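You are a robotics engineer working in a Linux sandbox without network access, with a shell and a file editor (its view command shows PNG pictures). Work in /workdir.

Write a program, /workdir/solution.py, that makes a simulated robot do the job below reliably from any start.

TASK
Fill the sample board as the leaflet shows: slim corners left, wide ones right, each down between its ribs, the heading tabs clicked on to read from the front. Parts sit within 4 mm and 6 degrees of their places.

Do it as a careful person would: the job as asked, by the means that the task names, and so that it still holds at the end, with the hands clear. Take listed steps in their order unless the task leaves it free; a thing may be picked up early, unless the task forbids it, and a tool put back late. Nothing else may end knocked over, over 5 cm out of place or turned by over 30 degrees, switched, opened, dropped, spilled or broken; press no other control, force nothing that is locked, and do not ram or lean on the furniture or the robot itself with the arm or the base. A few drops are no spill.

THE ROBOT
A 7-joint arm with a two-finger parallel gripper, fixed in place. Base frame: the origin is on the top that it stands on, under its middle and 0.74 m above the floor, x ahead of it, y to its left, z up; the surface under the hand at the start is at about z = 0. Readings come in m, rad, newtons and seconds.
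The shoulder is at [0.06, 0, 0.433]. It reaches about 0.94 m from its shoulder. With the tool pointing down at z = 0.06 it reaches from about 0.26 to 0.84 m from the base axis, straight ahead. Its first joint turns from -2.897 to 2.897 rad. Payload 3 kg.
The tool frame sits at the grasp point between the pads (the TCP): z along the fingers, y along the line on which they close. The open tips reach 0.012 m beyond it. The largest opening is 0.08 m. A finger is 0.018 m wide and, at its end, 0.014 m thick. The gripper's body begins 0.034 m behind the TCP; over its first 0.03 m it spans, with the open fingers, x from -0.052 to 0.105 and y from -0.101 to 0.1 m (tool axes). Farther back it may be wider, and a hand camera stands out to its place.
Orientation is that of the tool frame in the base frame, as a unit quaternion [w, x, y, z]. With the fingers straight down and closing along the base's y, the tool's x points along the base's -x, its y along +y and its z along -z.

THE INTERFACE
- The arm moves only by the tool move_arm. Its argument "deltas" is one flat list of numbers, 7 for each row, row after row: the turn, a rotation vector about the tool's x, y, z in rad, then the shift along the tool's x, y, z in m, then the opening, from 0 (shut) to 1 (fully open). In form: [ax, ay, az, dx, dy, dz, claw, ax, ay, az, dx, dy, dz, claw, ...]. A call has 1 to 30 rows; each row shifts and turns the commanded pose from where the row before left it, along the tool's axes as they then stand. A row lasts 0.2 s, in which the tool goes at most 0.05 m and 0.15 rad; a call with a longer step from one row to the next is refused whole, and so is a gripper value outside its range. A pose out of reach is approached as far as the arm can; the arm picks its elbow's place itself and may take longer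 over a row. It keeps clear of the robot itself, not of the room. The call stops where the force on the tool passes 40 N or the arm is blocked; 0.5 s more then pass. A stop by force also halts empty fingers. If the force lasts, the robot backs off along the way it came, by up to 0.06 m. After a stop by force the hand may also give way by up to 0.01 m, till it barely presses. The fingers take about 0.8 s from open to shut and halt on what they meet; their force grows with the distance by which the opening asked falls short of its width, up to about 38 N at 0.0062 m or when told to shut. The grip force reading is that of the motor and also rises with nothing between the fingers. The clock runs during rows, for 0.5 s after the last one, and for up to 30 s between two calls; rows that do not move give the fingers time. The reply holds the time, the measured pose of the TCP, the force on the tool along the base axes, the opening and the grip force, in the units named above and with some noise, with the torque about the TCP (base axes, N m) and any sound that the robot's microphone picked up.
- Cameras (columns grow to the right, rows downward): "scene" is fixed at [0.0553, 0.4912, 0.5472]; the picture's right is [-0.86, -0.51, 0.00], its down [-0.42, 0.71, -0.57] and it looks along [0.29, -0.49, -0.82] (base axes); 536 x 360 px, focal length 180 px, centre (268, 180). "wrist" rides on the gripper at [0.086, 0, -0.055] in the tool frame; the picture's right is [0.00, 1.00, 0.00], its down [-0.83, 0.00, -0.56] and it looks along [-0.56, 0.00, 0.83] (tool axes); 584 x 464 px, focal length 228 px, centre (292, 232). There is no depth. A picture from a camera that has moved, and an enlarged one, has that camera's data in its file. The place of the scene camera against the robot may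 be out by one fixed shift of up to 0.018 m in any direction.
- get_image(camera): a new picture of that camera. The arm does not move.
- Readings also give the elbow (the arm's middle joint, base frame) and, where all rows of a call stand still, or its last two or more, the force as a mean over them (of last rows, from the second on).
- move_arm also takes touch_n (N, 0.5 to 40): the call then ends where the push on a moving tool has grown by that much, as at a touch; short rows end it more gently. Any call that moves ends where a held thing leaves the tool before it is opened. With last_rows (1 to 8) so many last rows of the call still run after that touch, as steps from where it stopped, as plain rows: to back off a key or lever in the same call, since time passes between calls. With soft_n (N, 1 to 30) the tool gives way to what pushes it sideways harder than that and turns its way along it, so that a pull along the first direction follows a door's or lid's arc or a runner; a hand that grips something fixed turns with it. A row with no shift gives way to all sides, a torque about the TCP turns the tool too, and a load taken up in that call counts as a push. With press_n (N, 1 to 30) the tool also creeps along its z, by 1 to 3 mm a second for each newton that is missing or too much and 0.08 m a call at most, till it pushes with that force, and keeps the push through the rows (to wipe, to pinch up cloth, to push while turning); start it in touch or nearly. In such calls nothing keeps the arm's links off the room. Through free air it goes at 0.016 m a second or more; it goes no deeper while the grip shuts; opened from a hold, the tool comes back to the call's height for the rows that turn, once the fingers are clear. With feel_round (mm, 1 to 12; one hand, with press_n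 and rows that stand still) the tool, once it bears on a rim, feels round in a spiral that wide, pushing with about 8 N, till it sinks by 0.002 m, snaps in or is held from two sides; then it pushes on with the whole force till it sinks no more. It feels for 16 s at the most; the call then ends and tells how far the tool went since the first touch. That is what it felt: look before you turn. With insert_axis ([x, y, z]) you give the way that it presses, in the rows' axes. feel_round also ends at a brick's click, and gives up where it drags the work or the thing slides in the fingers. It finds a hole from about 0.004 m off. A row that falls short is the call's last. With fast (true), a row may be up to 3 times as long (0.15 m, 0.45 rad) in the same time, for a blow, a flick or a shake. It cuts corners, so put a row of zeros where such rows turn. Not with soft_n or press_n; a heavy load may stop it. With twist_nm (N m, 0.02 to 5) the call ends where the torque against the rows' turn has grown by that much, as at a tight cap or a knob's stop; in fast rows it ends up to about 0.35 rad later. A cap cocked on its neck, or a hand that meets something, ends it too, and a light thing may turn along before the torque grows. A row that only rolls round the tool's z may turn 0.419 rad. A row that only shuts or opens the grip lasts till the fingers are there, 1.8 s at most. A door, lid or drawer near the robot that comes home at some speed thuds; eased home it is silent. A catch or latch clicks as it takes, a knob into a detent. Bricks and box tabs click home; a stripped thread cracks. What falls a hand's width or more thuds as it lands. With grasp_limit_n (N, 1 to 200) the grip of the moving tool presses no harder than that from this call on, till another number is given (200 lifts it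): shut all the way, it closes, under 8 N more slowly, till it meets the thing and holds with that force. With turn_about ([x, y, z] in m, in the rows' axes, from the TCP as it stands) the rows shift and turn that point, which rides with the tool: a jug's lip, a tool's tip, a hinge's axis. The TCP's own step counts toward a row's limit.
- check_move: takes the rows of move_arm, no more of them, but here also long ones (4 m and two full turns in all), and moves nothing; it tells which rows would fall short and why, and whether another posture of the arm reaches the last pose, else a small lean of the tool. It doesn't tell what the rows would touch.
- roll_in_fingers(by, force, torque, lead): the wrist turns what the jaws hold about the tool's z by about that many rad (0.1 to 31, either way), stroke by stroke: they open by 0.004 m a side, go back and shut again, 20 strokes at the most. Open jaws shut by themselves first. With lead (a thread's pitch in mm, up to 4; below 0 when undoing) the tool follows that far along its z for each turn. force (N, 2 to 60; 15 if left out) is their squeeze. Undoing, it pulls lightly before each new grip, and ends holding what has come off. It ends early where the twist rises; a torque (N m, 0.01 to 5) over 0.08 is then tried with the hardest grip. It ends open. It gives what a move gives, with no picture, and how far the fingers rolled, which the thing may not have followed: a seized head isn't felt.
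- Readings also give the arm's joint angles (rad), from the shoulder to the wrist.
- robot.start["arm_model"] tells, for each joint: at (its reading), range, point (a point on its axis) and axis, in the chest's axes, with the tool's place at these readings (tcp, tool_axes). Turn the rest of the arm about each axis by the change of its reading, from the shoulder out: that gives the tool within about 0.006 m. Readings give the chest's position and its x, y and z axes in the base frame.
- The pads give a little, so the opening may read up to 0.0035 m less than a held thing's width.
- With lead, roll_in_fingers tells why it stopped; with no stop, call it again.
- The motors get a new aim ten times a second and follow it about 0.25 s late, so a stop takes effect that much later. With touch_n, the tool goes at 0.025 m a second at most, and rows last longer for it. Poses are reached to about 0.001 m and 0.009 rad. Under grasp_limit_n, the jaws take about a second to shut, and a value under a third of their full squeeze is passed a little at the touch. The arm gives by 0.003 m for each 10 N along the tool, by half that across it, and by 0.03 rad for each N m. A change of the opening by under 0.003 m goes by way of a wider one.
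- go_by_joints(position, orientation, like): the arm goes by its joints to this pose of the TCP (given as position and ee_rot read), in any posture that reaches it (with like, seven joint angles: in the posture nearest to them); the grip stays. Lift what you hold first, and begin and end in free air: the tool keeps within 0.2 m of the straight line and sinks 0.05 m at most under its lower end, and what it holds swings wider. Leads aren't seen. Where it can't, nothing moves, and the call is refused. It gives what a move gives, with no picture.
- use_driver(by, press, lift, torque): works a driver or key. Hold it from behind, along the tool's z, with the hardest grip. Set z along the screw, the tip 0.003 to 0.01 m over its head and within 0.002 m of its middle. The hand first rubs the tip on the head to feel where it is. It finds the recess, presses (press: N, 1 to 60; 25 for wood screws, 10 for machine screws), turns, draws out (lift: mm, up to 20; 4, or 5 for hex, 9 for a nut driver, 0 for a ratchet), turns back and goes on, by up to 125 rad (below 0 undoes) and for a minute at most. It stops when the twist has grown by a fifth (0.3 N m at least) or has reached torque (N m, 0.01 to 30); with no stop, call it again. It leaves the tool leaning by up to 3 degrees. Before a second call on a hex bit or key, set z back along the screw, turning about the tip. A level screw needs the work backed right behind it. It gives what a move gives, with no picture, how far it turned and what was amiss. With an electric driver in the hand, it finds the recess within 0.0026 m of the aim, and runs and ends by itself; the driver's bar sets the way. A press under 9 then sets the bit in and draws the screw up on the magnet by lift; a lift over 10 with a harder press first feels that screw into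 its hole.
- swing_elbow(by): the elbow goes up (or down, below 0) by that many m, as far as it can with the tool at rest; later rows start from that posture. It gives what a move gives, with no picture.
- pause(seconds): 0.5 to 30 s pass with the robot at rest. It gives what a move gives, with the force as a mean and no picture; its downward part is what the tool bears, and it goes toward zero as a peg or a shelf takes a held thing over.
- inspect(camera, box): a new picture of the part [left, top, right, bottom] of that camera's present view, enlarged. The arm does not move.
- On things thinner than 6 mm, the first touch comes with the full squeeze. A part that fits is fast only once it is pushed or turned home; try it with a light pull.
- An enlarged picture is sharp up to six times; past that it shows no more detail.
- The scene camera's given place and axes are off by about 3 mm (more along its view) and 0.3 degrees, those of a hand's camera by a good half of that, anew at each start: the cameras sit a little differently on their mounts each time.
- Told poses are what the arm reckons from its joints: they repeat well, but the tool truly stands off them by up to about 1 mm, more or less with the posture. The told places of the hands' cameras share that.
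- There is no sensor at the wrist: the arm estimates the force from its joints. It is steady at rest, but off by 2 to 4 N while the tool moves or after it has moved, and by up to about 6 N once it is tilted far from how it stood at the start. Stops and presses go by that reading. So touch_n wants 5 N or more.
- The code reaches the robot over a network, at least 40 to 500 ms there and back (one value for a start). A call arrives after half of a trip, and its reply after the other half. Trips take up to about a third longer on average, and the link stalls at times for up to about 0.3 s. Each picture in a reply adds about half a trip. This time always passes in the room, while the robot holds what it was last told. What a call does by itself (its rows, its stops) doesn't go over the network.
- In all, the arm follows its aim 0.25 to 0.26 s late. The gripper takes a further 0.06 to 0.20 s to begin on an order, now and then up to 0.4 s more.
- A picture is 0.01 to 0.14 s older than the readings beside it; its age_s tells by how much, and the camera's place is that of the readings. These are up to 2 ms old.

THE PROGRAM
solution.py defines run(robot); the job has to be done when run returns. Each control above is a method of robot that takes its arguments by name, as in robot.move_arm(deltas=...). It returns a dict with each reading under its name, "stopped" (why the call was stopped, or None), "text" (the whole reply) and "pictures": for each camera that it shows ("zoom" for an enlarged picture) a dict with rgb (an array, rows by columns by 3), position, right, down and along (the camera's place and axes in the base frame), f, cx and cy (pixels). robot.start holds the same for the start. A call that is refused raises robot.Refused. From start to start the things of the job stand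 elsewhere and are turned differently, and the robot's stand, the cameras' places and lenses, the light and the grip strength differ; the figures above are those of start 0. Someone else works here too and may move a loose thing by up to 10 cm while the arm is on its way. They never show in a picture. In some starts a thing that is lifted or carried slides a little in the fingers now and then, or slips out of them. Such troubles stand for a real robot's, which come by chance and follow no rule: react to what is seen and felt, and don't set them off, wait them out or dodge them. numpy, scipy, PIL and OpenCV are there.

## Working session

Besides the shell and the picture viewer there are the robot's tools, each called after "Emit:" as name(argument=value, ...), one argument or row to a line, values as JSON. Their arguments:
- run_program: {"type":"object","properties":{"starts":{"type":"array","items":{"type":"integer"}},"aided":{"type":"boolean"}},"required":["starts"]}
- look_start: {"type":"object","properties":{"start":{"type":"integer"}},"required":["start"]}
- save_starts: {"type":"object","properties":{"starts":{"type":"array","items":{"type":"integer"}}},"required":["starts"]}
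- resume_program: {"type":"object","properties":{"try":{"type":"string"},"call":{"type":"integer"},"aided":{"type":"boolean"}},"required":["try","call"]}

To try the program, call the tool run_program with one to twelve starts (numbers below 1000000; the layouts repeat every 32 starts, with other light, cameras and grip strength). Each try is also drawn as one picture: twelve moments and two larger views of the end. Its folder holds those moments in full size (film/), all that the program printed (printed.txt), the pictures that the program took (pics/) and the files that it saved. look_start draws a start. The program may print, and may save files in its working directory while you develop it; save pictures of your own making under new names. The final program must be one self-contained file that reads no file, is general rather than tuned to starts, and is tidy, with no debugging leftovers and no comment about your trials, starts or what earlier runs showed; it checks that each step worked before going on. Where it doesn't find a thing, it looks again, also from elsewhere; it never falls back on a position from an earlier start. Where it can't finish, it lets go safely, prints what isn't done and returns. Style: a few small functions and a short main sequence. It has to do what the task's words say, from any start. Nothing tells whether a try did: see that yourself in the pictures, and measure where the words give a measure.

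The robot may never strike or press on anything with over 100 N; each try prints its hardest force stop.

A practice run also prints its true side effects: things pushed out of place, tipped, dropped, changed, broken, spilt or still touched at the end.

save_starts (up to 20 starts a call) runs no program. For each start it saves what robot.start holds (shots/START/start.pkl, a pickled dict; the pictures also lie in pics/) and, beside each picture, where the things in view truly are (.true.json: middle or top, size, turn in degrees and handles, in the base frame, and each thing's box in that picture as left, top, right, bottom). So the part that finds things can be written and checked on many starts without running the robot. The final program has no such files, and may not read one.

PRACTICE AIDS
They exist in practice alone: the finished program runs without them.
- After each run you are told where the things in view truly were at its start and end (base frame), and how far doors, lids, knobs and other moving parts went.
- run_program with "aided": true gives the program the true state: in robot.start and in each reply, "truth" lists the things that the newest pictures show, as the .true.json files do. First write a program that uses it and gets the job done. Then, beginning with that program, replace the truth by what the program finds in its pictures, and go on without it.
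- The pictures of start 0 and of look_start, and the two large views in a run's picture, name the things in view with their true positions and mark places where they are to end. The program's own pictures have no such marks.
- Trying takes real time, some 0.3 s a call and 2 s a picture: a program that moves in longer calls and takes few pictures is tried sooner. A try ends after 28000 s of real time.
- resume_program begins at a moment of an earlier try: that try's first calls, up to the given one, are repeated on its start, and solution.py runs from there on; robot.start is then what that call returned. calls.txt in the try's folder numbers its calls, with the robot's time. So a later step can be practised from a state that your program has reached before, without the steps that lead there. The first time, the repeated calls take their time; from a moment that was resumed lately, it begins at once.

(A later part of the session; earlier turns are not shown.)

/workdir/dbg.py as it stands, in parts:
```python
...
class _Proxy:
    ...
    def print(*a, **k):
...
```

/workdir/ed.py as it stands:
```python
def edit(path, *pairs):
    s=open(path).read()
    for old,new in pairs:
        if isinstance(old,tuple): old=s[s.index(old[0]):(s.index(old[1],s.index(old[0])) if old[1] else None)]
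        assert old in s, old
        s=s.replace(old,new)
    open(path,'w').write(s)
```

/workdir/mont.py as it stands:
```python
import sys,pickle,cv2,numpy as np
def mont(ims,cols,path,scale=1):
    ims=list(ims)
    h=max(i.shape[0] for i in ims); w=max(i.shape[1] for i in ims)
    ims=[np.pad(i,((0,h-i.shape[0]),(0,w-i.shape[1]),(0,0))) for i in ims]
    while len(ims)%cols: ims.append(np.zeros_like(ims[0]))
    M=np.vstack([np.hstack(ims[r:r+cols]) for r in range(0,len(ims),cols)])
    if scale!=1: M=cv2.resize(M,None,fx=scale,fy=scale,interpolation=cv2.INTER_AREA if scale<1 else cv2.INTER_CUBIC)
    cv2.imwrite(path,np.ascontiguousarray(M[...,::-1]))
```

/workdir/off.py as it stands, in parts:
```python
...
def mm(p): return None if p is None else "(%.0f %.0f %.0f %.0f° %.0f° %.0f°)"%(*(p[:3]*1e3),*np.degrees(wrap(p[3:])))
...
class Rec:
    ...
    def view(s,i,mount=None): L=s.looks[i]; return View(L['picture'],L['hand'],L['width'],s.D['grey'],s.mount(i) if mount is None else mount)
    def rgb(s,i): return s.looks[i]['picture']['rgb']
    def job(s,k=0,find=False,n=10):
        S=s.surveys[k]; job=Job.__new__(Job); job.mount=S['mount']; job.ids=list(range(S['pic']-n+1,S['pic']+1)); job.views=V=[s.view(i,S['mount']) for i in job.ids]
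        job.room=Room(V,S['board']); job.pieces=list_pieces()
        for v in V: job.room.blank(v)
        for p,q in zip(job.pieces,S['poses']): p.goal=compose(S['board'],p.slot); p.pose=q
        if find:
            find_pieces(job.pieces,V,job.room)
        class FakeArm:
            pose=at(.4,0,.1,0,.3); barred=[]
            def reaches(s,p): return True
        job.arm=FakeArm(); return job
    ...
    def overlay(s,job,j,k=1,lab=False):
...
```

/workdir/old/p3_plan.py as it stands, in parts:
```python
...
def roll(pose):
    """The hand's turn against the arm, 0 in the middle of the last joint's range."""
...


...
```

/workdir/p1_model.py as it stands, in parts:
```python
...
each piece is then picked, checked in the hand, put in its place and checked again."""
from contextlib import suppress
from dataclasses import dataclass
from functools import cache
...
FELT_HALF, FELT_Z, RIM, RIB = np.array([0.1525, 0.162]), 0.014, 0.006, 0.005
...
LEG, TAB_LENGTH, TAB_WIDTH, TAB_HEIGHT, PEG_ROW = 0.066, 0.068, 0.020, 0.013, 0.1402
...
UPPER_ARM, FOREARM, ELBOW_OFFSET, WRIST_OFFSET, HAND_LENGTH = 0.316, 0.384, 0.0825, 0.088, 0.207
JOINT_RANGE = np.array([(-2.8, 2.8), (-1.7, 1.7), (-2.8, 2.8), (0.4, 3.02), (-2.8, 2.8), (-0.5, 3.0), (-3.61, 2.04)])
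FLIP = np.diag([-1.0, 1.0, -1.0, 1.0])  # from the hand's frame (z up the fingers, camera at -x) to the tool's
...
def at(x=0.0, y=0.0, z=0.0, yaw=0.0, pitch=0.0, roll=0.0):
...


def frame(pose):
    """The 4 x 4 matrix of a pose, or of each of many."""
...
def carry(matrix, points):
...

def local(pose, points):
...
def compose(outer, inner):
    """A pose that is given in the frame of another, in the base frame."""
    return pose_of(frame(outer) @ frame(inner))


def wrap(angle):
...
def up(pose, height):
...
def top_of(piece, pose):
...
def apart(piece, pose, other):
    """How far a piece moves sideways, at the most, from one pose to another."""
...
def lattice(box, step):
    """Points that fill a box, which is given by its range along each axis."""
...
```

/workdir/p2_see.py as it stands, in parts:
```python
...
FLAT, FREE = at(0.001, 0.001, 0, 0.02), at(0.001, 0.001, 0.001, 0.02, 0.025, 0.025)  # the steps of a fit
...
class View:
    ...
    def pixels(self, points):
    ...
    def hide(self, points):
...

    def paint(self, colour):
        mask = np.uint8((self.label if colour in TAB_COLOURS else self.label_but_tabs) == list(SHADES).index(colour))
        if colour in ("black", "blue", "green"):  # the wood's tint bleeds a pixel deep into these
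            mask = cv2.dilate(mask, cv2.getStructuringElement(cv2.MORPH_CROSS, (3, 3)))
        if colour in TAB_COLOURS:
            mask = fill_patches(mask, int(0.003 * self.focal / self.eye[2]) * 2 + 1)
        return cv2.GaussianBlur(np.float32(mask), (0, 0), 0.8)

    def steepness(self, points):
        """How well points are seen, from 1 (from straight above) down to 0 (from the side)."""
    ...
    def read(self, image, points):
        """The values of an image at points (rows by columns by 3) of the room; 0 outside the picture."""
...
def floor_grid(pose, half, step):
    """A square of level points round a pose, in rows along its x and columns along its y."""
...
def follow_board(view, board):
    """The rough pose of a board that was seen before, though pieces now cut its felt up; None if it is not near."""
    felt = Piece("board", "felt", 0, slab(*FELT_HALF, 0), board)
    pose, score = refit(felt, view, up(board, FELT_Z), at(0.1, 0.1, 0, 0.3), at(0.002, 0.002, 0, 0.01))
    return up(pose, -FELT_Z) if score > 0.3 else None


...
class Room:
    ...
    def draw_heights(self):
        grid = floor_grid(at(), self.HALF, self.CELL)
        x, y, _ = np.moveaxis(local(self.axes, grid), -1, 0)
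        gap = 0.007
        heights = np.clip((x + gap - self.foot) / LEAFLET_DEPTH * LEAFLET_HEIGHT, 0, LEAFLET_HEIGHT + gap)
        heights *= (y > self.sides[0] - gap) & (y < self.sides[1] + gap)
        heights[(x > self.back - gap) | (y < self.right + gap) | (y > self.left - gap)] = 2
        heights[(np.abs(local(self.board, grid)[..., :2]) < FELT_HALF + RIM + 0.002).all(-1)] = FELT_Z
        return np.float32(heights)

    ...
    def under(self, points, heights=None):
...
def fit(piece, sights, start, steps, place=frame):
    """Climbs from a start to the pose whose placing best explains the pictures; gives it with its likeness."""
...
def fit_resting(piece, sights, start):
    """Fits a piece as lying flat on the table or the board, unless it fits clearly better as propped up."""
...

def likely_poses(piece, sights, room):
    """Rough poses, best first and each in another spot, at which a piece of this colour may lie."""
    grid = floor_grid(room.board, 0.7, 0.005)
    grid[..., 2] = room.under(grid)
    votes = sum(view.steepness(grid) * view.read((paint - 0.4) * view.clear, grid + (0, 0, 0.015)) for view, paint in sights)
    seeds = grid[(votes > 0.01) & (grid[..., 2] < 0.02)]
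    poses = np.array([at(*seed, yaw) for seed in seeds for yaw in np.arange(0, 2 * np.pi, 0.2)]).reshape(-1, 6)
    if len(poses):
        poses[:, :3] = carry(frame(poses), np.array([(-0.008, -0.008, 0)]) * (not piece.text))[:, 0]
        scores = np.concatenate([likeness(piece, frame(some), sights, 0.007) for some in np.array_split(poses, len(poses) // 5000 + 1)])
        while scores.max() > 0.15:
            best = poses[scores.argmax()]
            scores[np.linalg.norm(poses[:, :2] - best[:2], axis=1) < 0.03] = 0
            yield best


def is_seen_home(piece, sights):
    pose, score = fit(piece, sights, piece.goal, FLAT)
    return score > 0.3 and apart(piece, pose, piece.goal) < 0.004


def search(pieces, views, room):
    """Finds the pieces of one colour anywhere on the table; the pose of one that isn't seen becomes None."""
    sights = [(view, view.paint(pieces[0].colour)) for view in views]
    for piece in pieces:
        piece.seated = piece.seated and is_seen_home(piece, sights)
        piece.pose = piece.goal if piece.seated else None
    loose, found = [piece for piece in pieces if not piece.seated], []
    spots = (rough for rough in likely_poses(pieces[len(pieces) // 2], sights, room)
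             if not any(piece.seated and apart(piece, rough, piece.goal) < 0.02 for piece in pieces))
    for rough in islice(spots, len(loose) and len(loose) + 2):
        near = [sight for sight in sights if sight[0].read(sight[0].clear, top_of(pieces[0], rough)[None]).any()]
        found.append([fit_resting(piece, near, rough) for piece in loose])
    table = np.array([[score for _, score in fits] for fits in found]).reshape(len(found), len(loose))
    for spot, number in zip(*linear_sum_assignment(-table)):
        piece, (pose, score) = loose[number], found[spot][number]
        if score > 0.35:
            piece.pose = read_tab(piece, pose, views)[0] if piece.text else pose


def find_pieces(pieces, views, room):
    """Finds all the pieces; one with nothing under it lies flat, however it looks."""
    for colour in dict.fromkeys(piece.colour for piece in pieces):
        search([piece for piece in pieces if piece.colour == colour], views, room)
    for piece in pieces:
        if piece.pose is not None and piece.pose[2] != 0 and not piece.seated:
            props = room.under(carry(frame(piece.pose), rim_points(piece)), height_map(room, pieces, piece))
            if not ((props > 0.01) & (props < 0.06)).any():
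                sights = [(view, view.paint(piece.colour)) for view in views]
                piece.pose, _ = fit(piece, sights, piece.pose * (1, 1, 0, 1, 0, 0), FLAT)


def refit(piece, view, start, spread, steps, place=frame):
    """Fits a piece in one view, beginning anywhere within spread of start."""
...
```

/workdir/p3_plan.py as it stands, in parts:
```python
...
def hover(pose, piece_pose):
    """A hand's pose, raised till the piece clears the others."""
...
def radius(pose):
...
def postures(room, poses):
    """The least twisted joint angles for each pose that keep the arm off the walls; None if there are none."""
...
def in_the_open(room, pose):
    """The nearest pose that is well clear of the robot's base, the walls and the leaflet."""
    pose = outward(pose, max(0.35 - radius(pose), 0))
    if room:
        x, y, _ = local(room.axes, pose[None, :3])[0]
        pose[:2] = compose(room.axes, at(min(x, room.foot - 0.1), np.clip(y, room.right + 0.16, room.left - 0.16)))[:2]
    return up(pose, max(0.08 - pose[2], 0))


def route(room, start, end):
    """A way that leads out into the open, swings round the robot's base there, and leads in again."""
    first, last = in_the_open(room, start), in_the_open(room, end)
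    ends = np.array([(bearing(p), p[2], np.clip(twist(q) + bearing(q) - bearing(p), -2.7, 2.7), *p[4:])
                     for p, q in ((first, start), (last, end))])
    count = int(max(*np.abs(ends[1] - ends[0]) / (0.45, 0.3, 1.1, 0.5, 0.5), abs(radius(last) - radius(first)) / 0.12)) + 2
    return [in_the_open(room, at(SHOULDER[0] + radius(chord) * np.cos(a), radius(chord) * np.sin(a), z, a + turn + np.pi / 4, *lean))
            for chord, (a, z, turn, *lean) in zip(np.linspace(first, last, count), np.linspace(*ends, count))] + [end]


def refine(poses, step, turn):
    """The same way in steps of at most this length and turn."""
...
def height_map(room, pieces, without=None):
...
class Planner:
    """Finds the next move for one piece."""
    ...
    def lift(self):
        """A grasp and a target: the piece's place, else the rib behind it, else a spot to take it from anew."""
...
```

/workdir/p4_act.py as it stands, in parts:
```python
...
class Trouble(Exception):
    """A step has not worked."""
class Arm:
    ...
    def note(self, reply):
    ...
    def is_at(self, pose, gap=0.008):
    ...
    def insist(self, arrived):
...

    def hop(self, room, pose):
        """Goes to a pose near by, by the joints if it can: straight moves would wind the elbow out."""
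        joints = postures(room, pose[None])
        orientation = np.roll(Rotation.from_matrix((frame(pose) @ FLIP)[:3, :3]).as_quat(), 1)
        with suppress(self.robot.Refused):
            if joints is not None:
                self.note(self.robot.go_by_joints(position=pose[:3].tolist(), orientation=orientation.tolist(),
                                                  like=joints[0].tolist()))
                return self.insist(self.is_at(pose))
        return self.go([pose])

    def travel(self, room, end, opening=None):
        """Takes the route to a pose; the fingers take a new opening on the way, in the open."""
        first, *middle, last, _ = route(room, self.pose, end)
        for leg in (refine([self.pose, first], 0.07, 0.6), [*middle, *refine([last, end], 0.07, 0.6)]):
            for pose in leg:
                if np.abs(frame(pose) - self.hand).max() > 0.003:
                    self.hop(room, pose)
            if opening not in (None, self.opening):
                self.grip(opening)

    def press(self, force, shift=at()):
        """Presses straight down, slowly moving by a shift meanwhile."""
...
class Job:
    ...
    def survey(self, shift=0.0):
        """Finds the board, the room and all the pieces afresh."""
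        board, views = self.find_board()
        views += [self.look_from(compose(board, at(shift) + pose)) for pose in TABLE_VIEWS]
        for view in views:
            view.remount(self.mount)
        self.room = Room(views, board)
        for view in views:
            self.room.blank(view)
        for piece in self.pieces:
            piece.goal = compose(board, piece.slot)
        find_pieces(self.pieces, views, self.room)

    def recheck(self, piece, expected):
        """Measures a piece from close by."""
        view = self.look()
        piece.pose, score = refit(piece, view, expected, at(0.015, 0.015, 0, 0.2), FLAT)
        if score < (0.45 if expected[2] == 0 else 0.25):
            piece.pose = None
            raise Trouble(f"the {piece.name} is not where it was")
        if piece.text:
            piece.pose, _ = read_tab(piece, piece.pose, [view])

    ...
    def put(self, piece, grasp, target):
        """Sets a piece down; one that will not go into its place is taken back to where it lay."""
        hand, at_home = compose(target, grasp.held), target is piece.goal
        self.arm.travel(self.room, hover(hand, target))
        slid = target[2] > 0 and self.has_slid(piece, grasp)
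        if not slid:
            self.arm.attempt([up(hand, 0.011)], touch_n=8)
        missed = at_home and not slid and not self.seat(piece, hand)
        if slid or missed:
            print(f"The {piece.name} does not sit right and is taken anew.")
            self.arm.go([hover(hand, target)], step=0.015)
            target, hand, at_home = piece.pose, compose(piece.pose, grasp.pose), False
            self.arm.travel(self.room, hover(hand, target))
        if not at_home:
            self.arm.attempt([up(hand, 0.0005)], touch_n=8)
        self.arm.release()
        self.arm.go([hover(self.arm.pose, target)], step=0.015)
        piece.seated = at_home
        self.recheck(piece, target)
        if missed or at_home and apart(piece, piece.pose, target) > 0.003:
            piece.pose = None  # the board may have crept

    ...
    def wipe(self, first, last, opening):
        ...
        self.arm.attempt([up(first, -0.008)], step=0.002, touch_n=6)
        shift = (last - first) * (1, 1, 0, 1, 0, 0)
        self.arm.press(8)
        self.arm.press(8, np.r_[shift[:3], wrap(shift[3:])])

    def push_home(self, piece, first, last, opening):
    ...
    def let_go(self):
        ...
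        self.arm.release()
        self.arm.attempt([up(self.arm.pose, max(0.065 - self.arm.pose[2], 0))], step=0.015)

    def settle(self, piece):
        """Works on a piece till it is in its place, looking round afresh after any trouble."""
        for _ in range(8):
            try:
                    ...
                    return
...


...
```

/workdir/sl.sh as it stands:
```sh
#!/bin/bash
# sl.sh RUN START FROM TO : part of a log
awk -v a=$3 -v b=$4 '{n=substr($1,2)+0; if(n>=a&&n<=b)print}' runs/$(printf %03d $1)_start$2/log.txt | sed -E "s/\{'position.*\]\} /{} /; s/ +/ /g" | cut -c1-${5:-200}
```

```bash
cd /workdir && grep -c REFUSED runs/018_start*/log.txt; grep -h -B1 -A1 REFUSED runs/018_start*/log.txt | cut -c1-150 | head -30; grep -h POSTURE runs/018_start*/log.txt | head -5; python - <<'E'
import re,glob
rows=[]
for f in glob.glob('runs/018_start*/log.txt'):
    prev=None
    for l in open(f):
        m=re.search(r'(move_arm|go_by_joints) (\d+).*\[([-\d.]+), ([-\d.]+), ([-\d.]+)\] w.* q4 ([\d.]+) side (-?\d+)',l)
        if m:
            cur=(m[1],float(m[5]),float(m[6]),int(m[7]))
            if prev and m[1]=='move_arm' and abs(cur[3]-prev[3])>25: rows.append((prev[2],cur[2],prev[3],cur[3],round(cur[1]-prev[1]),f[9:16],l.split()[0]))
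            prev=cur
for r in sorted(rows)[-40:]: print(r)
E
```

```text
runs/018_start10/log.txt:0
runs/018_start2/log.txt:1
runs/018_start5/log.txt:0
runs/018_start7/log.txt:0
[319]   go_by_joints 0  [278.6, -25.8, 68.0] w79.3 F [-0.0, -1.0, -0.0] q4 2.97 side -23 t478  
[320] REFUSED go_by_joints it found no way there; nothing moved
[321]   move_arm 2  [280.1, -23.9, 69.0] w79.3 F [-0.0, -0.0, 1.0] q4 2.87 side -79 t481 stopped in row 1: the arm was blocked (forearm on something o
[34] POSTURE [ 1.42 -0.01 -1.41  2.53 -0.04  1.12 -0.04] [ 0.31 -0.   -0.3   2.53 -0.03  1.11 -0.04]
[227] POSTURE [ 0.31 -0.02 -0.29  2.55 -0.04  1.11 -0.04] [ 0.04 -0.01 -0.03  2.54 -0.04  1.11 -0.04]
[405] POSTURE [ 0.32 -0.02 -0.31  2.54 -0.04  1.12 -0.04] [ 0.04 -0.01 -0.02  2.54 -0.04  1.12 -0.04]
[826] POSTURE [ 1.51  0.63 -0.    2.27  0.01  0.25  0.64] [1.23 0.54 0.01 2.52 0.   0.08 0.4 ]
[34] POSTURE [-0.81 -0.    0.82  2.53  0.04  1.12  0.04] [-0.4  -0.    0.41  2.52  0.04  1.12  0.04]
(0.7, 1.12, -38, -73, 0, 'start2/', '[686]')
(2.16, 2.21, 16, 44, 43, 'start5/', '[577]')
(2.78, 2.84, -60, -87, 0, 'start10', '[674]')
(2.9, 2.75, -134, -107, -11, 'start7/', '[331]')
(2.97, 2.87, -23, -79, 1, 'start2/', '[321]')
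```

```bash
cd /workdir && python - <<'E'
from ed import edit
edit('p3_plan.py',("    return up(pose, max(0.08 - pose[2], 0))\n","    return pose\n"))
edit('p1_model.py',("(0.4, 3.02)","(0.4, 2.92)"))
E
cat > t19.py <<'E'
# sag of the load along joint-linear hops
from off import *
import pickle
M=pickle.load(open('shots/2/start.pkl','rb'))['arm_model']
def fk(q):
    T=np.eye(4); T[:3,:3]=np.array(M['tool_axes']).T; T[:3,3]=M['tcp']
    for j in range(6,-1,-1):
        R=Rotation.from_rotvec(np.array(M['axis'][j])*(q[j]-M['at'][j])).as_matrix(); A=np.eye(4); A[:3,:3]=R; p=np.array(M['point'][j]); A[:3,3]=p-R@p; T=A@T
    T[2,3]+=.433; return T@FLIP
def sags(room,start,end,load):
    first,*middle,last,_=route(room,start,end)
    way=[*refine([start,first],.07,.6),*middle,*refine([last,end],.07,.6)]
    J=postures(room,np.array(way)); out=[]
    for a,b in zip(J[:-1],J[1:]):
        z=[carry(fk(a+(b-a)*t),load)[:,2].min() for t in np.linspace(0,1,7)]
        out.append(min(z[0],z[-1])-min(z))
    return np.array(out)*1e3
for s in sys.argv[2:]:
    job=Rec(int(sys.argv[1]),int(s)).job(); S=[]
    for p in job.pieces:
        for k in range(3):
            P=Planner(job.room,job.pieces,p,job.arm.pose,[]); plan=P.lift()
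            if not plan: print('no',p.name); break
            g,T=plan; x=sags(job.room,hover(compose(p.pose,g.pose),p.pose),hover(compose(T,g.held),T),local(g.held,P.rim)); S.append((round(x.max()),round(g.pose[4],1),len(x)))
            p.pose=T
            if T[2]>0: break
        p.pose=p.goal
    print(s,[tuple(map(float,x)) for x in S if x[0]>2],len(S),np.mean([x[2] for x in S]),flush=True)
E
(python t19.py 16 1 2 3 > /tmp/a.txt 2>&1 &  python t19.py 16 7 10 11 > /tmp/b.txt 2>&1; wait); cat /tmp/a.txt /tmp/b.txt
```

```text
no medium tab
1 [(3.0, 0.0, 4.0), (4.0, 0.3, 6.0), (3.0, 0.0, 5.0), (3.0, 0.3, 5.0), (3.0, 0.0, 6.0)] 19 5.315789473684211
no medium tab
2 [(3.0, 0.3, 5.0), (5.0, 0.3, 6.0), (6.0, 0.6, 5.0)] 20 4.7
3 [(4.0, 0.3, 6.0), (3.0, 0.0, 5.0)] 20 4.65
no medium black corner
no medium tab
7 [(3.0, -0.2, 6.0), (3.0, 0.0, 6.0), (3.0, 0.0, 5.0), (3.0, 0.3, 5.0), (6.0, 0.3, 6.0), (4.0, 0.3, 5.0), (4.0, 0.0, 5.0)] 20 4.75
no medium tab
10 [(9.0, 0.0, 7.0), (3.0, 0.3, 6.0), (3.0, 0.0, 6.0), (7.0, 0.3, 8.0), (3.0, 0.0, 7.0)] 20 5.6
11 [(3.0, 0.0, 6.0), (6.0, -0.2, 6.0), (3.0, 0.0, 6.0), (6.0, 0.3, 8.0), (5.0, 0.0, 5.0), (4.0, 0.0, 4.0), (4.0, 0.6, 5.0)] 20 5.25
```

```bash
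cd /workdir && python - <<'E'
from off import *
R=Rec(18,10)
def c(i):
    v=R.view(i); F=R.fits[i]; q=np.int32(v.pixels(carry(F['M'],np.array([[.028,.028,.01]])))[0]); h=105
    return cv2.resize(cv2.copyMakeBorder(R.rgb(i),h,h,h,h,0)[q[1]:q[1]+2*h,q[0]:q[0]+2*h],None,fx=2,fy=2,interpolation=cv2.INTER_CUBIC)
mont([c(i) for i in (20,31,33,132)]+[cv2.resize(R.rgb(i)[20:440,80:500],None,fx=1,fy=1) for i in (133,134,136,137)],4,'v/a.png')
E
```

```text
(no output)
```

View /workdir/v/a.png

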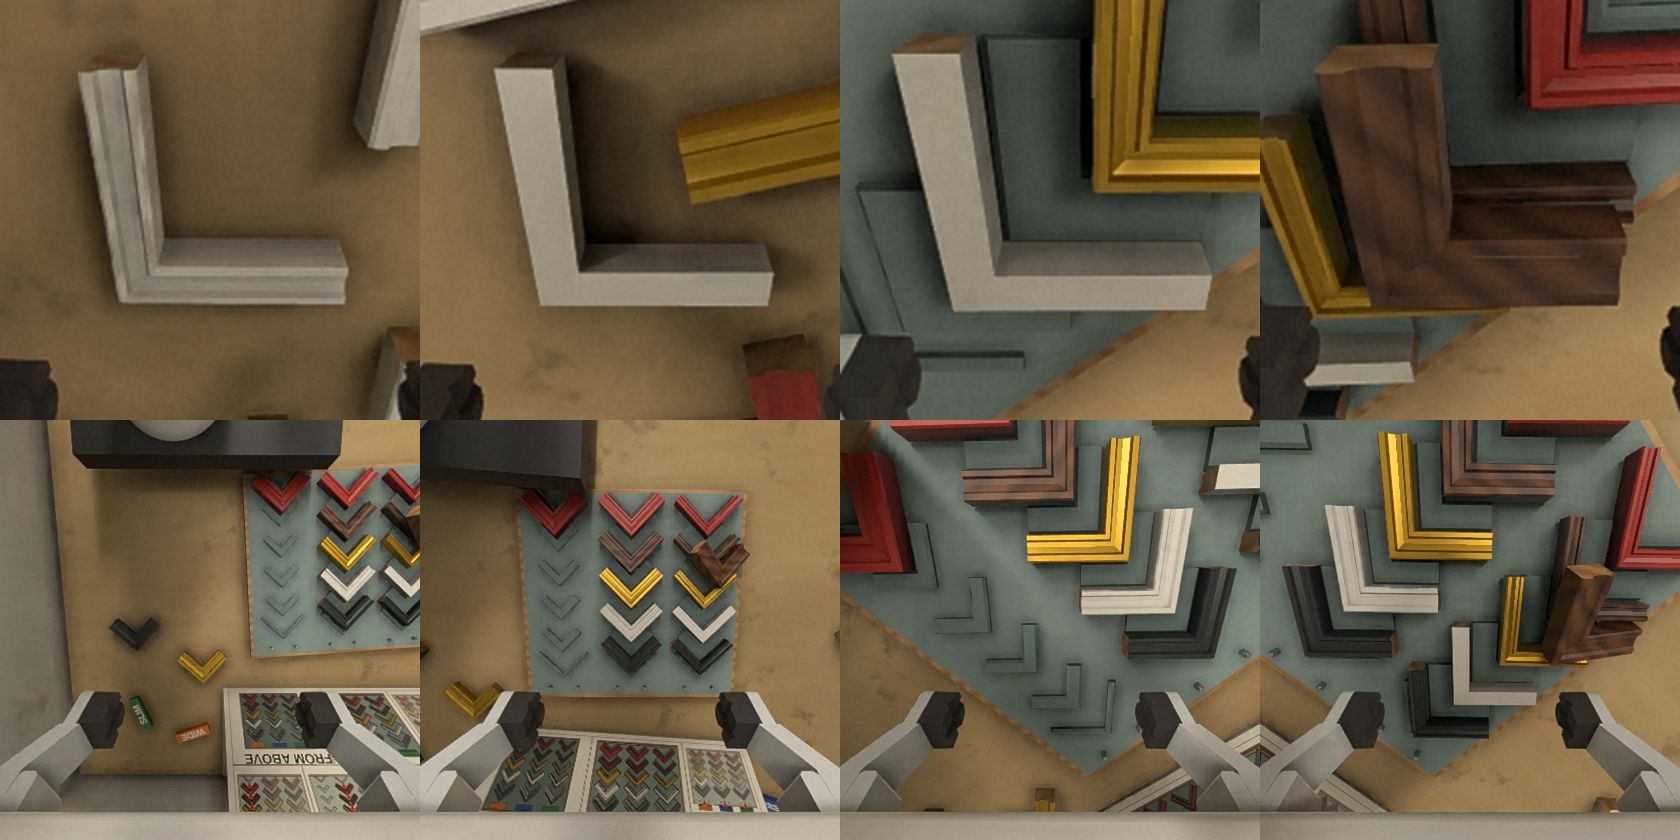

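```bash
cd /workdir && grep -h "refit board" runs/018_start5/log.txt | cut -c1-90 | head -8; ./sl.sh 18 5 575 604 170 | grep -v go_by; echo; ./sl.sh 18 10 995 1160 170 | grep -E "CHOOSE|refit|held|touch|PRINT|reach|short|FOUND" | sed -E 's/[a-z]+ [a-z]+:=; //g'; echo;  ./sl.sh 18 10 1088 1093 250;  for s in 2 7 10; do grep -E "^\[[0-9]+\] refit" runs/018_start$s/log.txt | grep -v "true-goal None" | awk '{for(i=1;i<=NF;i++) if($i=="moved"){a=substr($(i+1),2)+0;b=$(i+2)+0; if(a*a+b*b>4) print}}' | cut -c1-170; done
```

```text
[332] refit board pic 50 score 0.21 moved (2.0 -2.5 0.0 0.1°) err None true-goal None
[335] refit board pic 51 score 0.23 moved (1.5 -2.5 0.0 -0.3°) err None true-goal None
[339] refit board pic 52 score 0.18 moved (-2.5 2.5 0.0 0.0°) err None true-goal None
[344] refit board pic 53 score 0.21 moved (2.0 -3.0 0.0 0.0°) err None true-goal None
[347] refit board pic 54 score 0.24 moved (1.5 -2.5 0.0 -0.3°) err None true-goal None
[351] refit board pic 55 score 0.18 moved (-2.5 3.0 0.0 0.0°) err None true-goal None
[356] refit board pic 56 score 0.20 moved (2.0 -3.0 0.0 0.0°) err None true-goal None
[359] refit board pic 57 score 0.23 moved (1.5 -3.0 0.0 -0.1°) err None true-goal None
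[575] move_arm 1 {'touch_n': 8} [524.5, 224.7, 15.4] w19.0 F [-1.0, -1.0, 2.0] q4 2.16 side 16 t681 
[576] move_arm 1 [524.5, 224.9, 15.2] w27.9 F [-1.0, -1.0, 1.0] q4 2.16 side 16 t682 
[577] move_arm 3 [525.6, 225.6, 57.9] w27.9 F [-2.0, 1.0, 0.0] q4 2.21 side 44 t683 
[578] refit medium tab pic 100 score 0.95 moved (0.5 -1.5 0.0 0.3°) err (0.5 -1.5 0.0 0.2°) true-goal None
[578] CHOOSE medium tab at (525.5 223.5 0.0 -90.8°) grasp (0.0 0.0 15.0 90.0°) w 0.068 to goal
[581] move_arm 1 [450.7, 225.6, 79.9] w80.0 F [-3.0, -1.0, 1.0] q4 2.47 side 1 t686 
[586] refit medium tab pic 101 score 0.99 moved (1.2 1.0 0.0 -0.6°) err (1.7 -0.5 0.0 -0.4°) true-goal None
[587] move_arm 2 {'touch_n': 8} [525.7, 224.4, 14.4] w80.0 F [-2.0, -0.0, 1.0] q4 2.16 side 2 t694 
[588] move_arm 1 [525.9, 224.5, 14.4] w67.6 F [-2.0, -1.0, 2.0] q4 2.16 side 2 t696 
[589] move_arm 3 [527.0, 225.2, 57.5] w66.9 F [-3.0, 1.0, 0.0] q4 2.23 side 0 t697 
[595] held medium tab pic 102 score 0.87 moved (-9.0 0.0 0.0 0.0°) err (-8.5 -0.6 9.8 -0.3° -3° -0°) true-goal (-0.4 0.5 18.0 0.1° 3° 0°)
[595] PRINT The medium tab does not sit right and is taken anew.
[596] move_arm 1 [507.6, -75.7, 56.8] w66.9 F [-2.0, 1.0, -0.0] q4 2.43 side 0 t705 
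[602] move_arm 2 {'touch_n': 8} [527.3, 224.8, 23.4] w66.9 F [-2.0, -0.0, 0.0] q4 2.17 side -0 t713 stopped in row 2: the force on the tool changed by as much as was aske
[603] move_arm 1 [527.3, 224.8, 23.3] w75.8 F [-1.0, -1.0, -1.0] q4 2.17 side -0 t715 
[604] move_arm 3 [527.0, 224.7, 65.6] w75.8 F [-2.0, 1.0, -0.0] q4 2.24 side -0 t716 

[1012] FOUND slim brown:(186.0 228.6 16.3 49.3° 2° 24°); medium white:=;
[1012] CHOOSE medium tab at (540.4 559.8 0.0 -106.8°) grasp (0.0 -4.3 17.8 -90.0° 46° 0°) w 0.068 to (200.0 500.0 0.0 -85.7°)
[1020] refit medium tab pic 165 score 0.99 moved (-1.5 -1.0 0.0 0.0°) err None true-goal None
[1021] move_arm 2 {'touch_n': 8} [534.6, 560.5, 18.2] w79.6 F [-1.0, 0.0, 1.0] q4 1.24 side 80 t1462 
[1029] move_arm 1 {'touch_n': 8} [195.2, 499.4, 28.2] w67.7 F [1.0, 1.0, -1.0] q4 2.06 side 101 t1475 
[1030] move_arm 1 {'touch_n': 8} [197.0, 499.3, 20.3] w67.7 F [0.0, 1.0, -0.0] q4 2.05 side 101 t1476 stopped in row 1: the force on the tool changed by as much as was as
[1033] refit medium tab pic 166 score 0.98 moved (0.5 0.0 0.0 -0.6°) err None true-goal None
[1033] CHOOSE medium tab at (200.5 500.0 0.0 -86.3°) grasp (0.0 0.0 15.0 90.0°) w 0.068 to goal
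[1040] refit medium tab pic 167 score 0.99 moved (-0.3 -0.7 0.0 0.0°) err None true-goal None
[1041] move_arm 2 {'touch_n': 8} [200.3, 500.6, 21.3] w79.2 F [-2.0, 2.0, -0.0] q4 2.16 side 1 t1492 stopped in row 2: the force on the tool changed by as much as was ask
[1041] PRINT Trying again: stopped in row 2: the force on the tool changed by as much as was asked.
[1048] refit board pic 168 score 0.35 moved (-2.5 1.5 0.0 0.0°) err None true-goal None
[1085] FOUND slim brown:(180.4 311.9 12.3 -130.5° -22° 2°); medium white
[1085] CHOOSE medium tab at (200.2 499.3 0.0 -86.4°) grasp (0.0 0.0 15.0 -90.0°) w 0.068 to goal
[1092] refit medium tab pic 178 score 0.98 moved (-0.5 0.5 0.0 0.0°) err None true-goal None
[1093] move_arm 2 {'touch_n': 8} [199.2, 501.7, 17.5] w79.1 F [-2.0, 1.0, 5.0] q4 2.15 side -0 t1564 
[1093] PRINT Trying again: the arm fell short.
[1100] refit board pic 179 score 0.36 moved (-2.0 2.0 0.0 -0.1°) err None true-goal None
[1135] FOUND slim brown:(225.4 382.1 12.3 139.5°); mediu
[1135] CHOOSE medium tab at (200.6 499.0 0.0 -87.5°) grasp (0.0 1.8 17.1 90.0° 17° 0°) w 0.068 to goal
[1142] refit medium tab pic 189 score 0.98 moved (0.8 0.3 0.0 0.9°) err None true-goal None
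[1143] move_arm 2 {'touch_n': 8} [204.1, 499.0, 17.5] w79.7 F [-2.0, -0.0, 1.0] q4 2.07 side -51 t1632 
[1150] held medium tab pic 190 score 1.00 moved (-4.2 0.0 0.0 0.0°) err None true-goal None
[1150] PRINT The medium tab does not sit right and is taken anew.
[1156] move_arm 2 {'touch_n': 8} [203.8, 500.4, 20.6] w67.7 F [-1.0, -1.0, 2.0] q4 2.07 side -47 t1651 stopped in row 2: the force on the tool changed by as much as was a
[1159] refit medium tab pic 191 score 0.98 moved (-1.0 -1.2 0.0 0.0°) err None true-goal None
[1159] CHOOSE medium tab at (200.3 498.0 0.0 -86.6°) grasp (0.0 1.8 17.1 90.0° 17° 0°) w 0.068 to goal

[1088] go_by_joints 0 [378.3, 146.4, 200.1] w79.7 F [-2.0, -2.0, 0.0] q4 2.69 side 2 t1556 
[1089] go_by_joints 0 [314.3, 298.8, 140.3] w79.7 F [-1.0, -0.0, 1.0] q4 2.66 side 7 t1558 
[1090] go_by_joints 0 [200.4, 499.0, 79.9] w79.7 F [-1.0, -1.0, -0.0] q4 2.25 side 5 t1560 
[1091] go_by_joints 0 [200.6, 499.2, 57.0] w79.7 F [-2.0, -0.0, -1.0] q4 2.22 side 3 t1561 
[1092] refit medium tab pic 178 score 0.98 moved (-0.5 0.5 0.0 0.0°) err None true-goal None
[1093] move_arm 2 {'touch_n': 8} [199.2, 501.7, 17.5] w79.1 F [-2.0, 1.0, 5.0] q4 2.15 side -0 t1564 
[1093] PRINT Trying again: the arm fell short.
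[95] refit slim brown corner pic 18 score 0.74 moved (-1.3 -3.5 0.0 -2.0°) err (-0.6 -3.8 -0.0 -2.4°) true-goal (-0.7 0.3 0.0 0.3°)
[293] refit medium gold corner pic 56 score 0.91 moved (1.8 -1.0 0.0 -1.4°) err (1.0 -1.7 0.0 -1.8°) true-goal (0.7 0.7 0.0 0.3°)
[417] refit wide red corner pic 68 score 0.94 moved (-1.5 1.8 0.0 1.1°) err (0.6 2.1 1.0 1.5° -9° 0°) true-goal (9.9 -0.5 4.0 -0.3° 9° 0°)
[470] refit wide brown corner pic 73 score 0.65 moved (-2.5 -2.5 0.0 -1.7°) err (-1.7 -2.2 -0.0 -2.4°) true-goal (-0.8 -0.3 0.0 0.7°)
[184] refit slim white corner pic 33 score 0.93 moved (2.5 -0.8 0.0 -0.9°) err (56.4 2.7 0.0 178.5° -180° 0°) true-goal (-53.9 -3.5 0.0 -179.4° 180° 0°)
[272] refit medium red corner pic 49 score 0.87 moved (-0.8 -2.0 0.0 -1.7°) err (-2.1 -4.0 0.0 -2.3°) true-goal (1.3 2.0 0.0 0.6°)
[293] refit medium brown corner pic 52 score 0.61 moved (-1.0 -2.5 0.0 -1.1°) err (-1.8 -3.1 0.0 -0.7°) true-goal (0.8 0.6 0.0 -0.4°)
[561] refit wide red corner pic 90 score 0.99 moved (-1.8 -2.3 0.0 -0.6°) err (-0.2 -0.5 -0.0 0.3°) true-goal (32.8 -0.4 5.0 -1.4°)
```

```bash
cd /workdir && grep -E "FOUND" runs/018_start2/log.txt | sed -E 's/[a-z]+ [a-z]+:=; //g' | grep -oE "^\[[0-9]+\]|[a-z]+ [a-z]+:None|wide black:[^;]*" | tr '\n' ' '; ./sl.sh 18 2 192 200 150;  ./sl.sh 18 10 355 362 190; python - <<'E'
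from off import *
R=Rec(18,2); print([S['pic'] for S in R.surveys])
job=R.job(4); mont([R.overlay(job,j,lab=l) for l in (0,1) for j in (0,8,9)],3,'v/a.png')
E
```

```text
[36] wide black:(483.1 -103.5 0.0 125.5°) [136] wide black:(482.7 -103.5 0.0 125.2°) [235] wide black:(482.7 -103.0 0.0 125.5°) [364] wide black:(483.1 -103.3 0.0 125.2°) [550] wide black:None [597] wide black:None [644] wide black:None [740] wide black:(466.6 -32.5 0.0 116.6°) [884] wide black:(467.0 -32.1 0.0 116.9°) [952] [192] move_arm 8 {'touch_n': 8} [457.8, 408.5, 34.2] w65.3 F [0.0, 1.0, 1.0] q4 1.77 side -3 t294 
[192] SEAT slim black corner True (-0.2 0.1 0.1 -0.1°) False
[193] move_arm 1 [457.6, 408.5, 33.6] w74.1 F [-0.0, -1.0, 0.0] q4 1.76 side -4 t296 
[194] move_arm 2 [457.3, 408.4, 61.6] w74.1 F [-1.0, -1.0, -2.0] q4 1.80 side -5 t297 
[195] refit slim black corner pic 37 score 0.77 moved (1.7 -0.2 0.0 -1.4°) err (1.3 -1.2 -0.0 -1.8°) true-goal (0.4 1.0 0.0 0.3°)
[196] go_by_joints 0 [450.9, 408.3, 79.3] w74.1 F [-0.0, -2.0, -1.0] q4 1.84 side -5 t298 
[197] move_arm 1 [451.3, 408.4, 79.5] w80.1 F [-0.0, -2.0, -0.0] q4 1.84 side -5 t299 
[198] go_by_joints 0 [445.3, 200.8, 210.6] w80.1 F [1.0, -1.0, -1.0] q4 2.35 side -3 t301 
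[199] go_by_joints 0 [406.0, 54.0, 340.2] w80.1 F [1.0, 0.0, 0.0] q4 2.50 side 2 t303 
[200] go_by_joints 0 [379.9, 50.2, 339.7] w80.1 F [-1.0, -0.0, 2.0] q4 2.58 side 4 t304 
[355] go_by_joints 0 [308.9, -84.4, 59.7] w16.5 F [-1.0, -1.0, -1.0] q4 2.67 side 88 t524 
[356] move_arm 1 {'touch_n': 8} [308.8, -85.1, 28.8] w16.5 F [-1.0, -1.0, 1.0] q4 2.61 side 101 t526 
[357] move_arm 1 {'touch_n': 8} [308.9, -85.3, 19.0] w16.5 F [-2.0, -1.0, 1.0] q4 2.58 side 107 t527 
[358] move_arm 1 [308.9, -85.4, 19.0] w25.5 F [-2.0, -1.0, 0.0] q4 2.58 side 107 t528 
[359] move_arm 3 [308.5, -85.2, 60.7] w25.5 F [-2.0, -2.0, -2.0] q4 2.67 side 90 t530 
[360] refit medium black corner pic 60 score 0.43 moved (-2.7 1.5 0.0 3.7°) err (-3.0 1.5 0.0 4.1°) true-goal None
[360] PRINT Trying again: the medium black corner is not where it was.
[361] move_arm 1 [308.9, -85.1, 64.5] w25.5 F [-2.0, -1.0, -2.0] q4 2.67 side 89 t531 
[362] go_by_joints 0 [355.3, -76.3, 72.4] w25.5 F [-3.0, -1.0, -0.0] q4 2.57 side 72 t532 
[10, 28, 47, 69, 99, 111, 123, 138, 160, 175]
```

View /workdir/v/a.png

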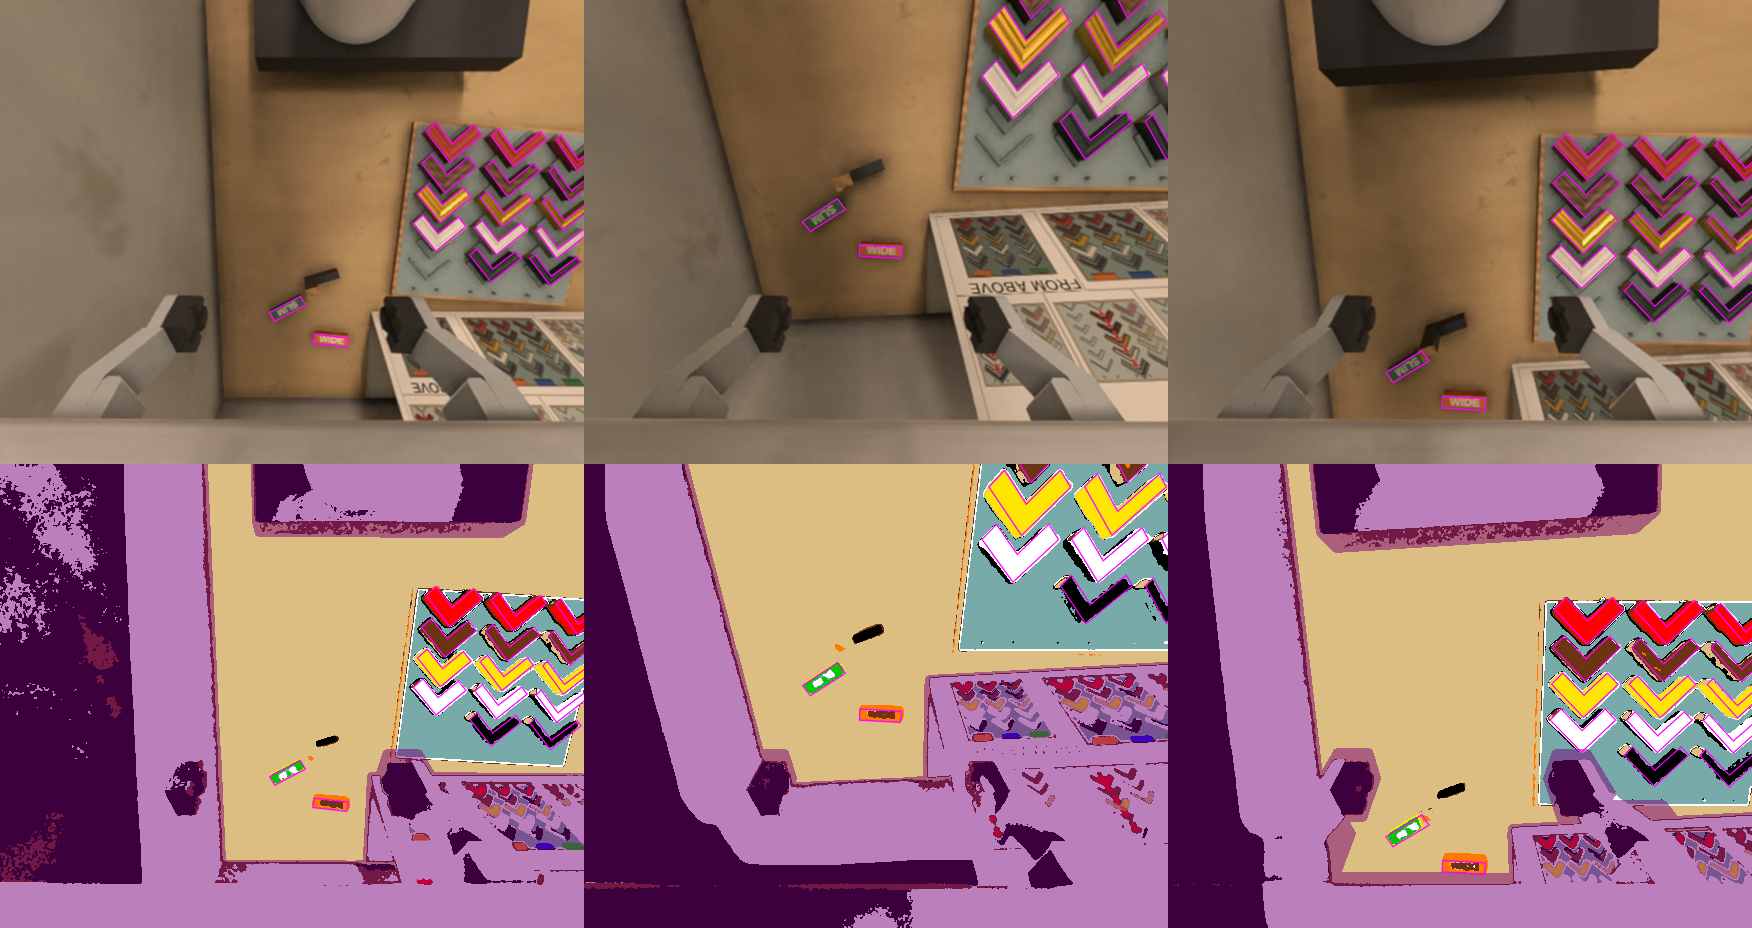

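```bash
cd /workdir && cp p1_model.py old/p1_d.py && cp p2_see.py old/p2_d.py && cp p3_plan.py old/p3_d.py && cp p4_act.py old/p4_d.py && python - <<'E'
from ed import edit
edit('p1_model.py',("from contextlib import suppress\n","from copy import copy\n"))
edit('p2_see.py',
('''    """The rough pose of a board that was seen before, though pieces now cut its felt up; None if it is not near."""''','''    """The rough pose of a board that was seen before, though pieces now cut its felt up."""'''),
('''    pose, score = refit(felt, view, up(board, FELT_Z), at(0.1, 0.1, 0, 0.3), at(0.002, 0.002, 0, 0.01))
    return up(pose, -FELT_Z) if score > 0.3 else None
''','''    pose, _ = refit(felt, view, up(board, FELT_Z), at(0.1, 0.1, 0, 0.3), at(0.002, 0.002, 0, 0.01))
    return up(pose, -FELT_Z)
'''),
("FELT_HALF + RIM + 0.002).all(-1)] = FELT_Z","FELT_HALF + RIM + 0.005).all(-1)] = FELT_Z"),
('''    def paint(self, colour):''','''    def without(self, corners):
        """The same view with these corners left out."""
        view = copy(self)
        view.clear = self.clear.copy()
        for corner in corners:
            leg = lattice(((0, LEG), (0, corner.width), (0, 0.017)), 1)
            view.hide(carry(frame(corner.pose), leg))
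            view.hide(carry(frame(corner.pose), leg[:, [1, 0, 2]]))
        return view

    def paint(self, colour):'''),
(('def likely_poses(','    poses = np.array([at(*seed'),'''def likely_poses(piece, sights, room, heights):
    """Rough poses, best first and each in another spot, at which a piece of this colour may lie."""
    grid = floor_grid(room.board, 0.7, 0.005)
    grid[..., 2] = room.under(grid, heights)
    votes = sum(view.steepness(grid) * view.read((paint - 0.4) * view.clear, grid + (0, 0, 0.015)) for view, paint in sights)
    seeds = grid[(votes > 0.01) & (room.under(grid) < 0.02)]
'''),
(('def is_seen_home(','    table = np.array('),'''def is_seen_home(piece, views):
    pose, score = fit(piece, [(view, view.paint(piece.colour)) for view in views], piece.goal, FLAT)
    return score > 0.3 and apart(piece, pose, piece.goal) < 0.004


def search(loose, seated, views, room):
    """Finds loose pieces of one colour anywhere on the table or the board."""
    colour, found = loose[0].colour, []
    sights = [(view.without([piece for piece in seated if piece.colour == colour]), view.paint(colour)) for view in views]
    for rough in islice(likely_poses(loose[len(loose) // 2], sights, room, height_map(room, seated)), len(loose) + 2):
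        near = [sight for sight in sights if sight[0].read(sight[0].clear, top_of(loose[0], rough)[None]).any()]
        found.append([fit_resting(piece, near, rough) for piece in loose])
'''),
(('def find_pieces(','            props = '),'''def find_pieces(pieces, views, room):
    """Finds the loose pieces; the pose of one that isn't seen is None. One with nothing under it lies flat."""
    seated, loose = [piece for piece in pieces if piece.seated], [piece for piece in pieces if not piece.seated]
    for piece in pieces:
        piece.pose = piece.goal if piece.seated else None
    for colour in dict.fromkeys(piece.colour for piece in loose):
        search([piece for piece in loose if piece.colour == colour], seated, views, room)
    for piece in loose:
        if piece.pose is not None and piece.pose[2] != 0:
'''))
edit('p3_plan.py',
("/ (0.45, 0.3, 1.1, 0.5, 0.5), abs(radius(last) - radius(first)) / 0.12)","/ (0.45, 0.3, 0.8, 0.5, 0.5), abs(radius(last) - radius(first)) / 0.09)"))
edit('p4_act.py',
(('    def hop(self, room, pose):','    def travel('),'''    def hop(self, room, pose):
        """Goes to a pose near by, by the joints: straight moves would wind the elbow out."""
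        joints = postures(room, pose[None])
        if joints is None:
            raise Trouble("a pose is out of reach")
        orientation = np.roll(Rotation.from_matrix((frame(pose) @ FLIP)[:3, :3]).as_quat(), 1)
        try:
            self.note(self.robot.go_by_joints(position=pose[:3].tolist(), orientation=orientation.tolist(), like=joints[0].tolist()))
        except self.robot.Refused as refusal:
            raise Trouble("the arm finds no way") from refusal
        self.insist(self.is_at(pose))

'''),
('''        for piece in self.pieces:
            piece.goal = compose(board, piece.slot)
''','''        all_in = all(piece.seated for piece in self.pieces)
        for piece in self.pieces:
            piece.goal = compose(board, piece.slot)
            piece.seated = is_seen_home(piece, views) if all_in else piece.seated
'''),
('"""Finds the board, the room and all the pieces afresh."""','"""Finds the board, the room and the loose pieces afresh; once there are none, checks those on the board."""'),
("if score < (0.45 if expected[2] == 0 else 0.25):","if score < 0.3:"),
("apart(piece, piece.pose, target) > 0.003:","apart(piece, piece.pose, target) > 0.0065:"),
('''        shift = (last - first) * (1, 1, 0, 1, 0, 0)
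        self.arm.press(8)
        self.arm.press(8, np.r_[shift[:3], wrap(shift[3:])])
''','''        for _ in range(3):  # a jolt may stop the stroke
            self.arm.press(8)
            x, y, _, turn = (last - self.arm.pose)[:4]
            self.arm.press(8, at(x, y, 0, wrap(turn)))
            if not self.arm.reply["stopped"]:
                break
'''),
("max(0.065 - self.arm.pose[2], 0)","max(0.085 - self.arm.pose[2], 0)"),
("for _ in range(8):","for _ in range(14):"))
edit('off.py',("for p,q in zip(job.pieces,S['poses']): p.goal=compose(S['board'],p.slot); p.pose=q","for p,q,t in zip(job.pieces,S['poses'],S.get('seated',[0]*18)): p.goal=compose(S['board'],p.slot); p.pose=q; p.seated=t"))
E
cat > t20.py <<'E'
from off import *
R=Rec(18,10); ims=[]
for k in (6,7,8):
    job=R.job(k); job.pieces[1].seated=True; t0=time.time(); find_pieces(job.pieces,job.views,job.room); print(mm(job.pieces[11].pose),time.time()-t0)
    ims+=[R.overlay(job,j)[:330,200:] for j in (1,4)]
mont(ims,3,'v/a.png')
E
python t20.py; (python t7.py 16 0 1 2 3 4 6 > /tmp/a.txt 2>&1 &  python t7.py 16 7 8 9 10 11 12 > /tmp/b.txt 2>&1; wait); cat /tmp/a.txt /tmp/b.txt | cut -c1-140
```

```text
(512 683 0 132° 0° 0°) 5.79392671585083
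(239 388 31 138° 0° 0°) 6.058643579483032
(248 400 23 142° 0° 0°) 6.118880987167358
START 0 (349 234 0 3° 0° 0°) []
START 1 (293 235 0 1° 0° 0°) []
    wide red corner (250 475 0 136° 0° 0°) grasp (33 0 21 -90° 40° 0°) -> behind 34 0.6s
      slide (223 126 51 1° 32° 0°)
    DRAG medium tab (665 531 0 -55° 0° 0°) ('(617 552 27 -108° 17° 0°)', '(537 552 27 -108° 17° 0°)', 0.08) 2.0s
START 2 (364 285 0 -3° 0° 0°) []
    DRAG medium tab (674 564 0 -92° 0° 0°) ('(626 605 28 -107° 26° 0°)', '(546 605 28 -107° 26° 0°)', 0.08) 2.0s
START 3 (347 -163 0 -49° 0° 0°) []
START 4 (307 233 0 0° 0° 0°) []
    wide red corner (250 475 0 135° 0° 0°) grasp (33 0 21 -90° 40° 0°) -> behind 20 0.6s
      slide (219 124 50 8° 17° 0°)
START 6 (330 135 0 -1° 0° 0°) []
    wide red corner (559 406 0 139° 0° 0°) grasp (33 8 21 -90° 32° 0°) -> behind 20 0.5s
      slide (243 30 51 -31° 32° 0°)
START 7 (344 332 0 -1° 0° 0°) []
    DRAG medium black corner (215 89 0 128° 0° 0°) ('(199 91 32 -7° 32° 0°)', '(279 101 32 -7° 32° 0°)', 0.0) 1.9s
    wide red corner (541 586 0 137° 0° 0°) grasp (9 33 20 -180° 17° 0°) -> behind 12 0.5s
      slide (246 226 50 -1° 17° 0°)
    DRAG medium tab (610 630 0 -66° 0° 0°) ('(561 613 27 -66° 17° 0°)', '(481 613 27 -66° 17° 0°)', 0.08) 5.7s
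START 8 (353 296 0 -1° 0° 0°) []
START 9 (303 249 0 1° 0° 0°) []
    wide red corner (200 500 0 136° 0° 0°) grasp (33 0 21 -90° 40° 0°) -> behind 20 0.6s
      slide (216 140 50 1° 17° 0°)
START 10 (272 278 0 4° 0° 0°) []
    wide red corner (125 500 0 139° 0° 0°) grasp (33 1 21 -90° 32° 0°) -> behind 34 0.6s
      slide (210 165 51 4° 32° 0°)
    wide brown corner (500 689 0 131° 0° 0°) grasp (2 33 20 -180° 17° 0°) -> behind 12 0.5s
      slide (234 167 50 4° 17° 0°)
    DRAG medium tab (615 557 0 -106° 0° 0°) ('(571 584 25 59° 0° 0°)', '(491 584 25 59° 0° 0°)', 0.08) 1.4s
START 11 (335 141 0 -5° 0° 0°) []
    wide red corner (552 416 0 130° 0° 0°) grasp (33 8 21 -90° 32° 0°) -> behind 20 0.6s
      slide (241 41 51 -20° 32° 0°)
START 12 (358 35 0 4° 0° 0°) []
```

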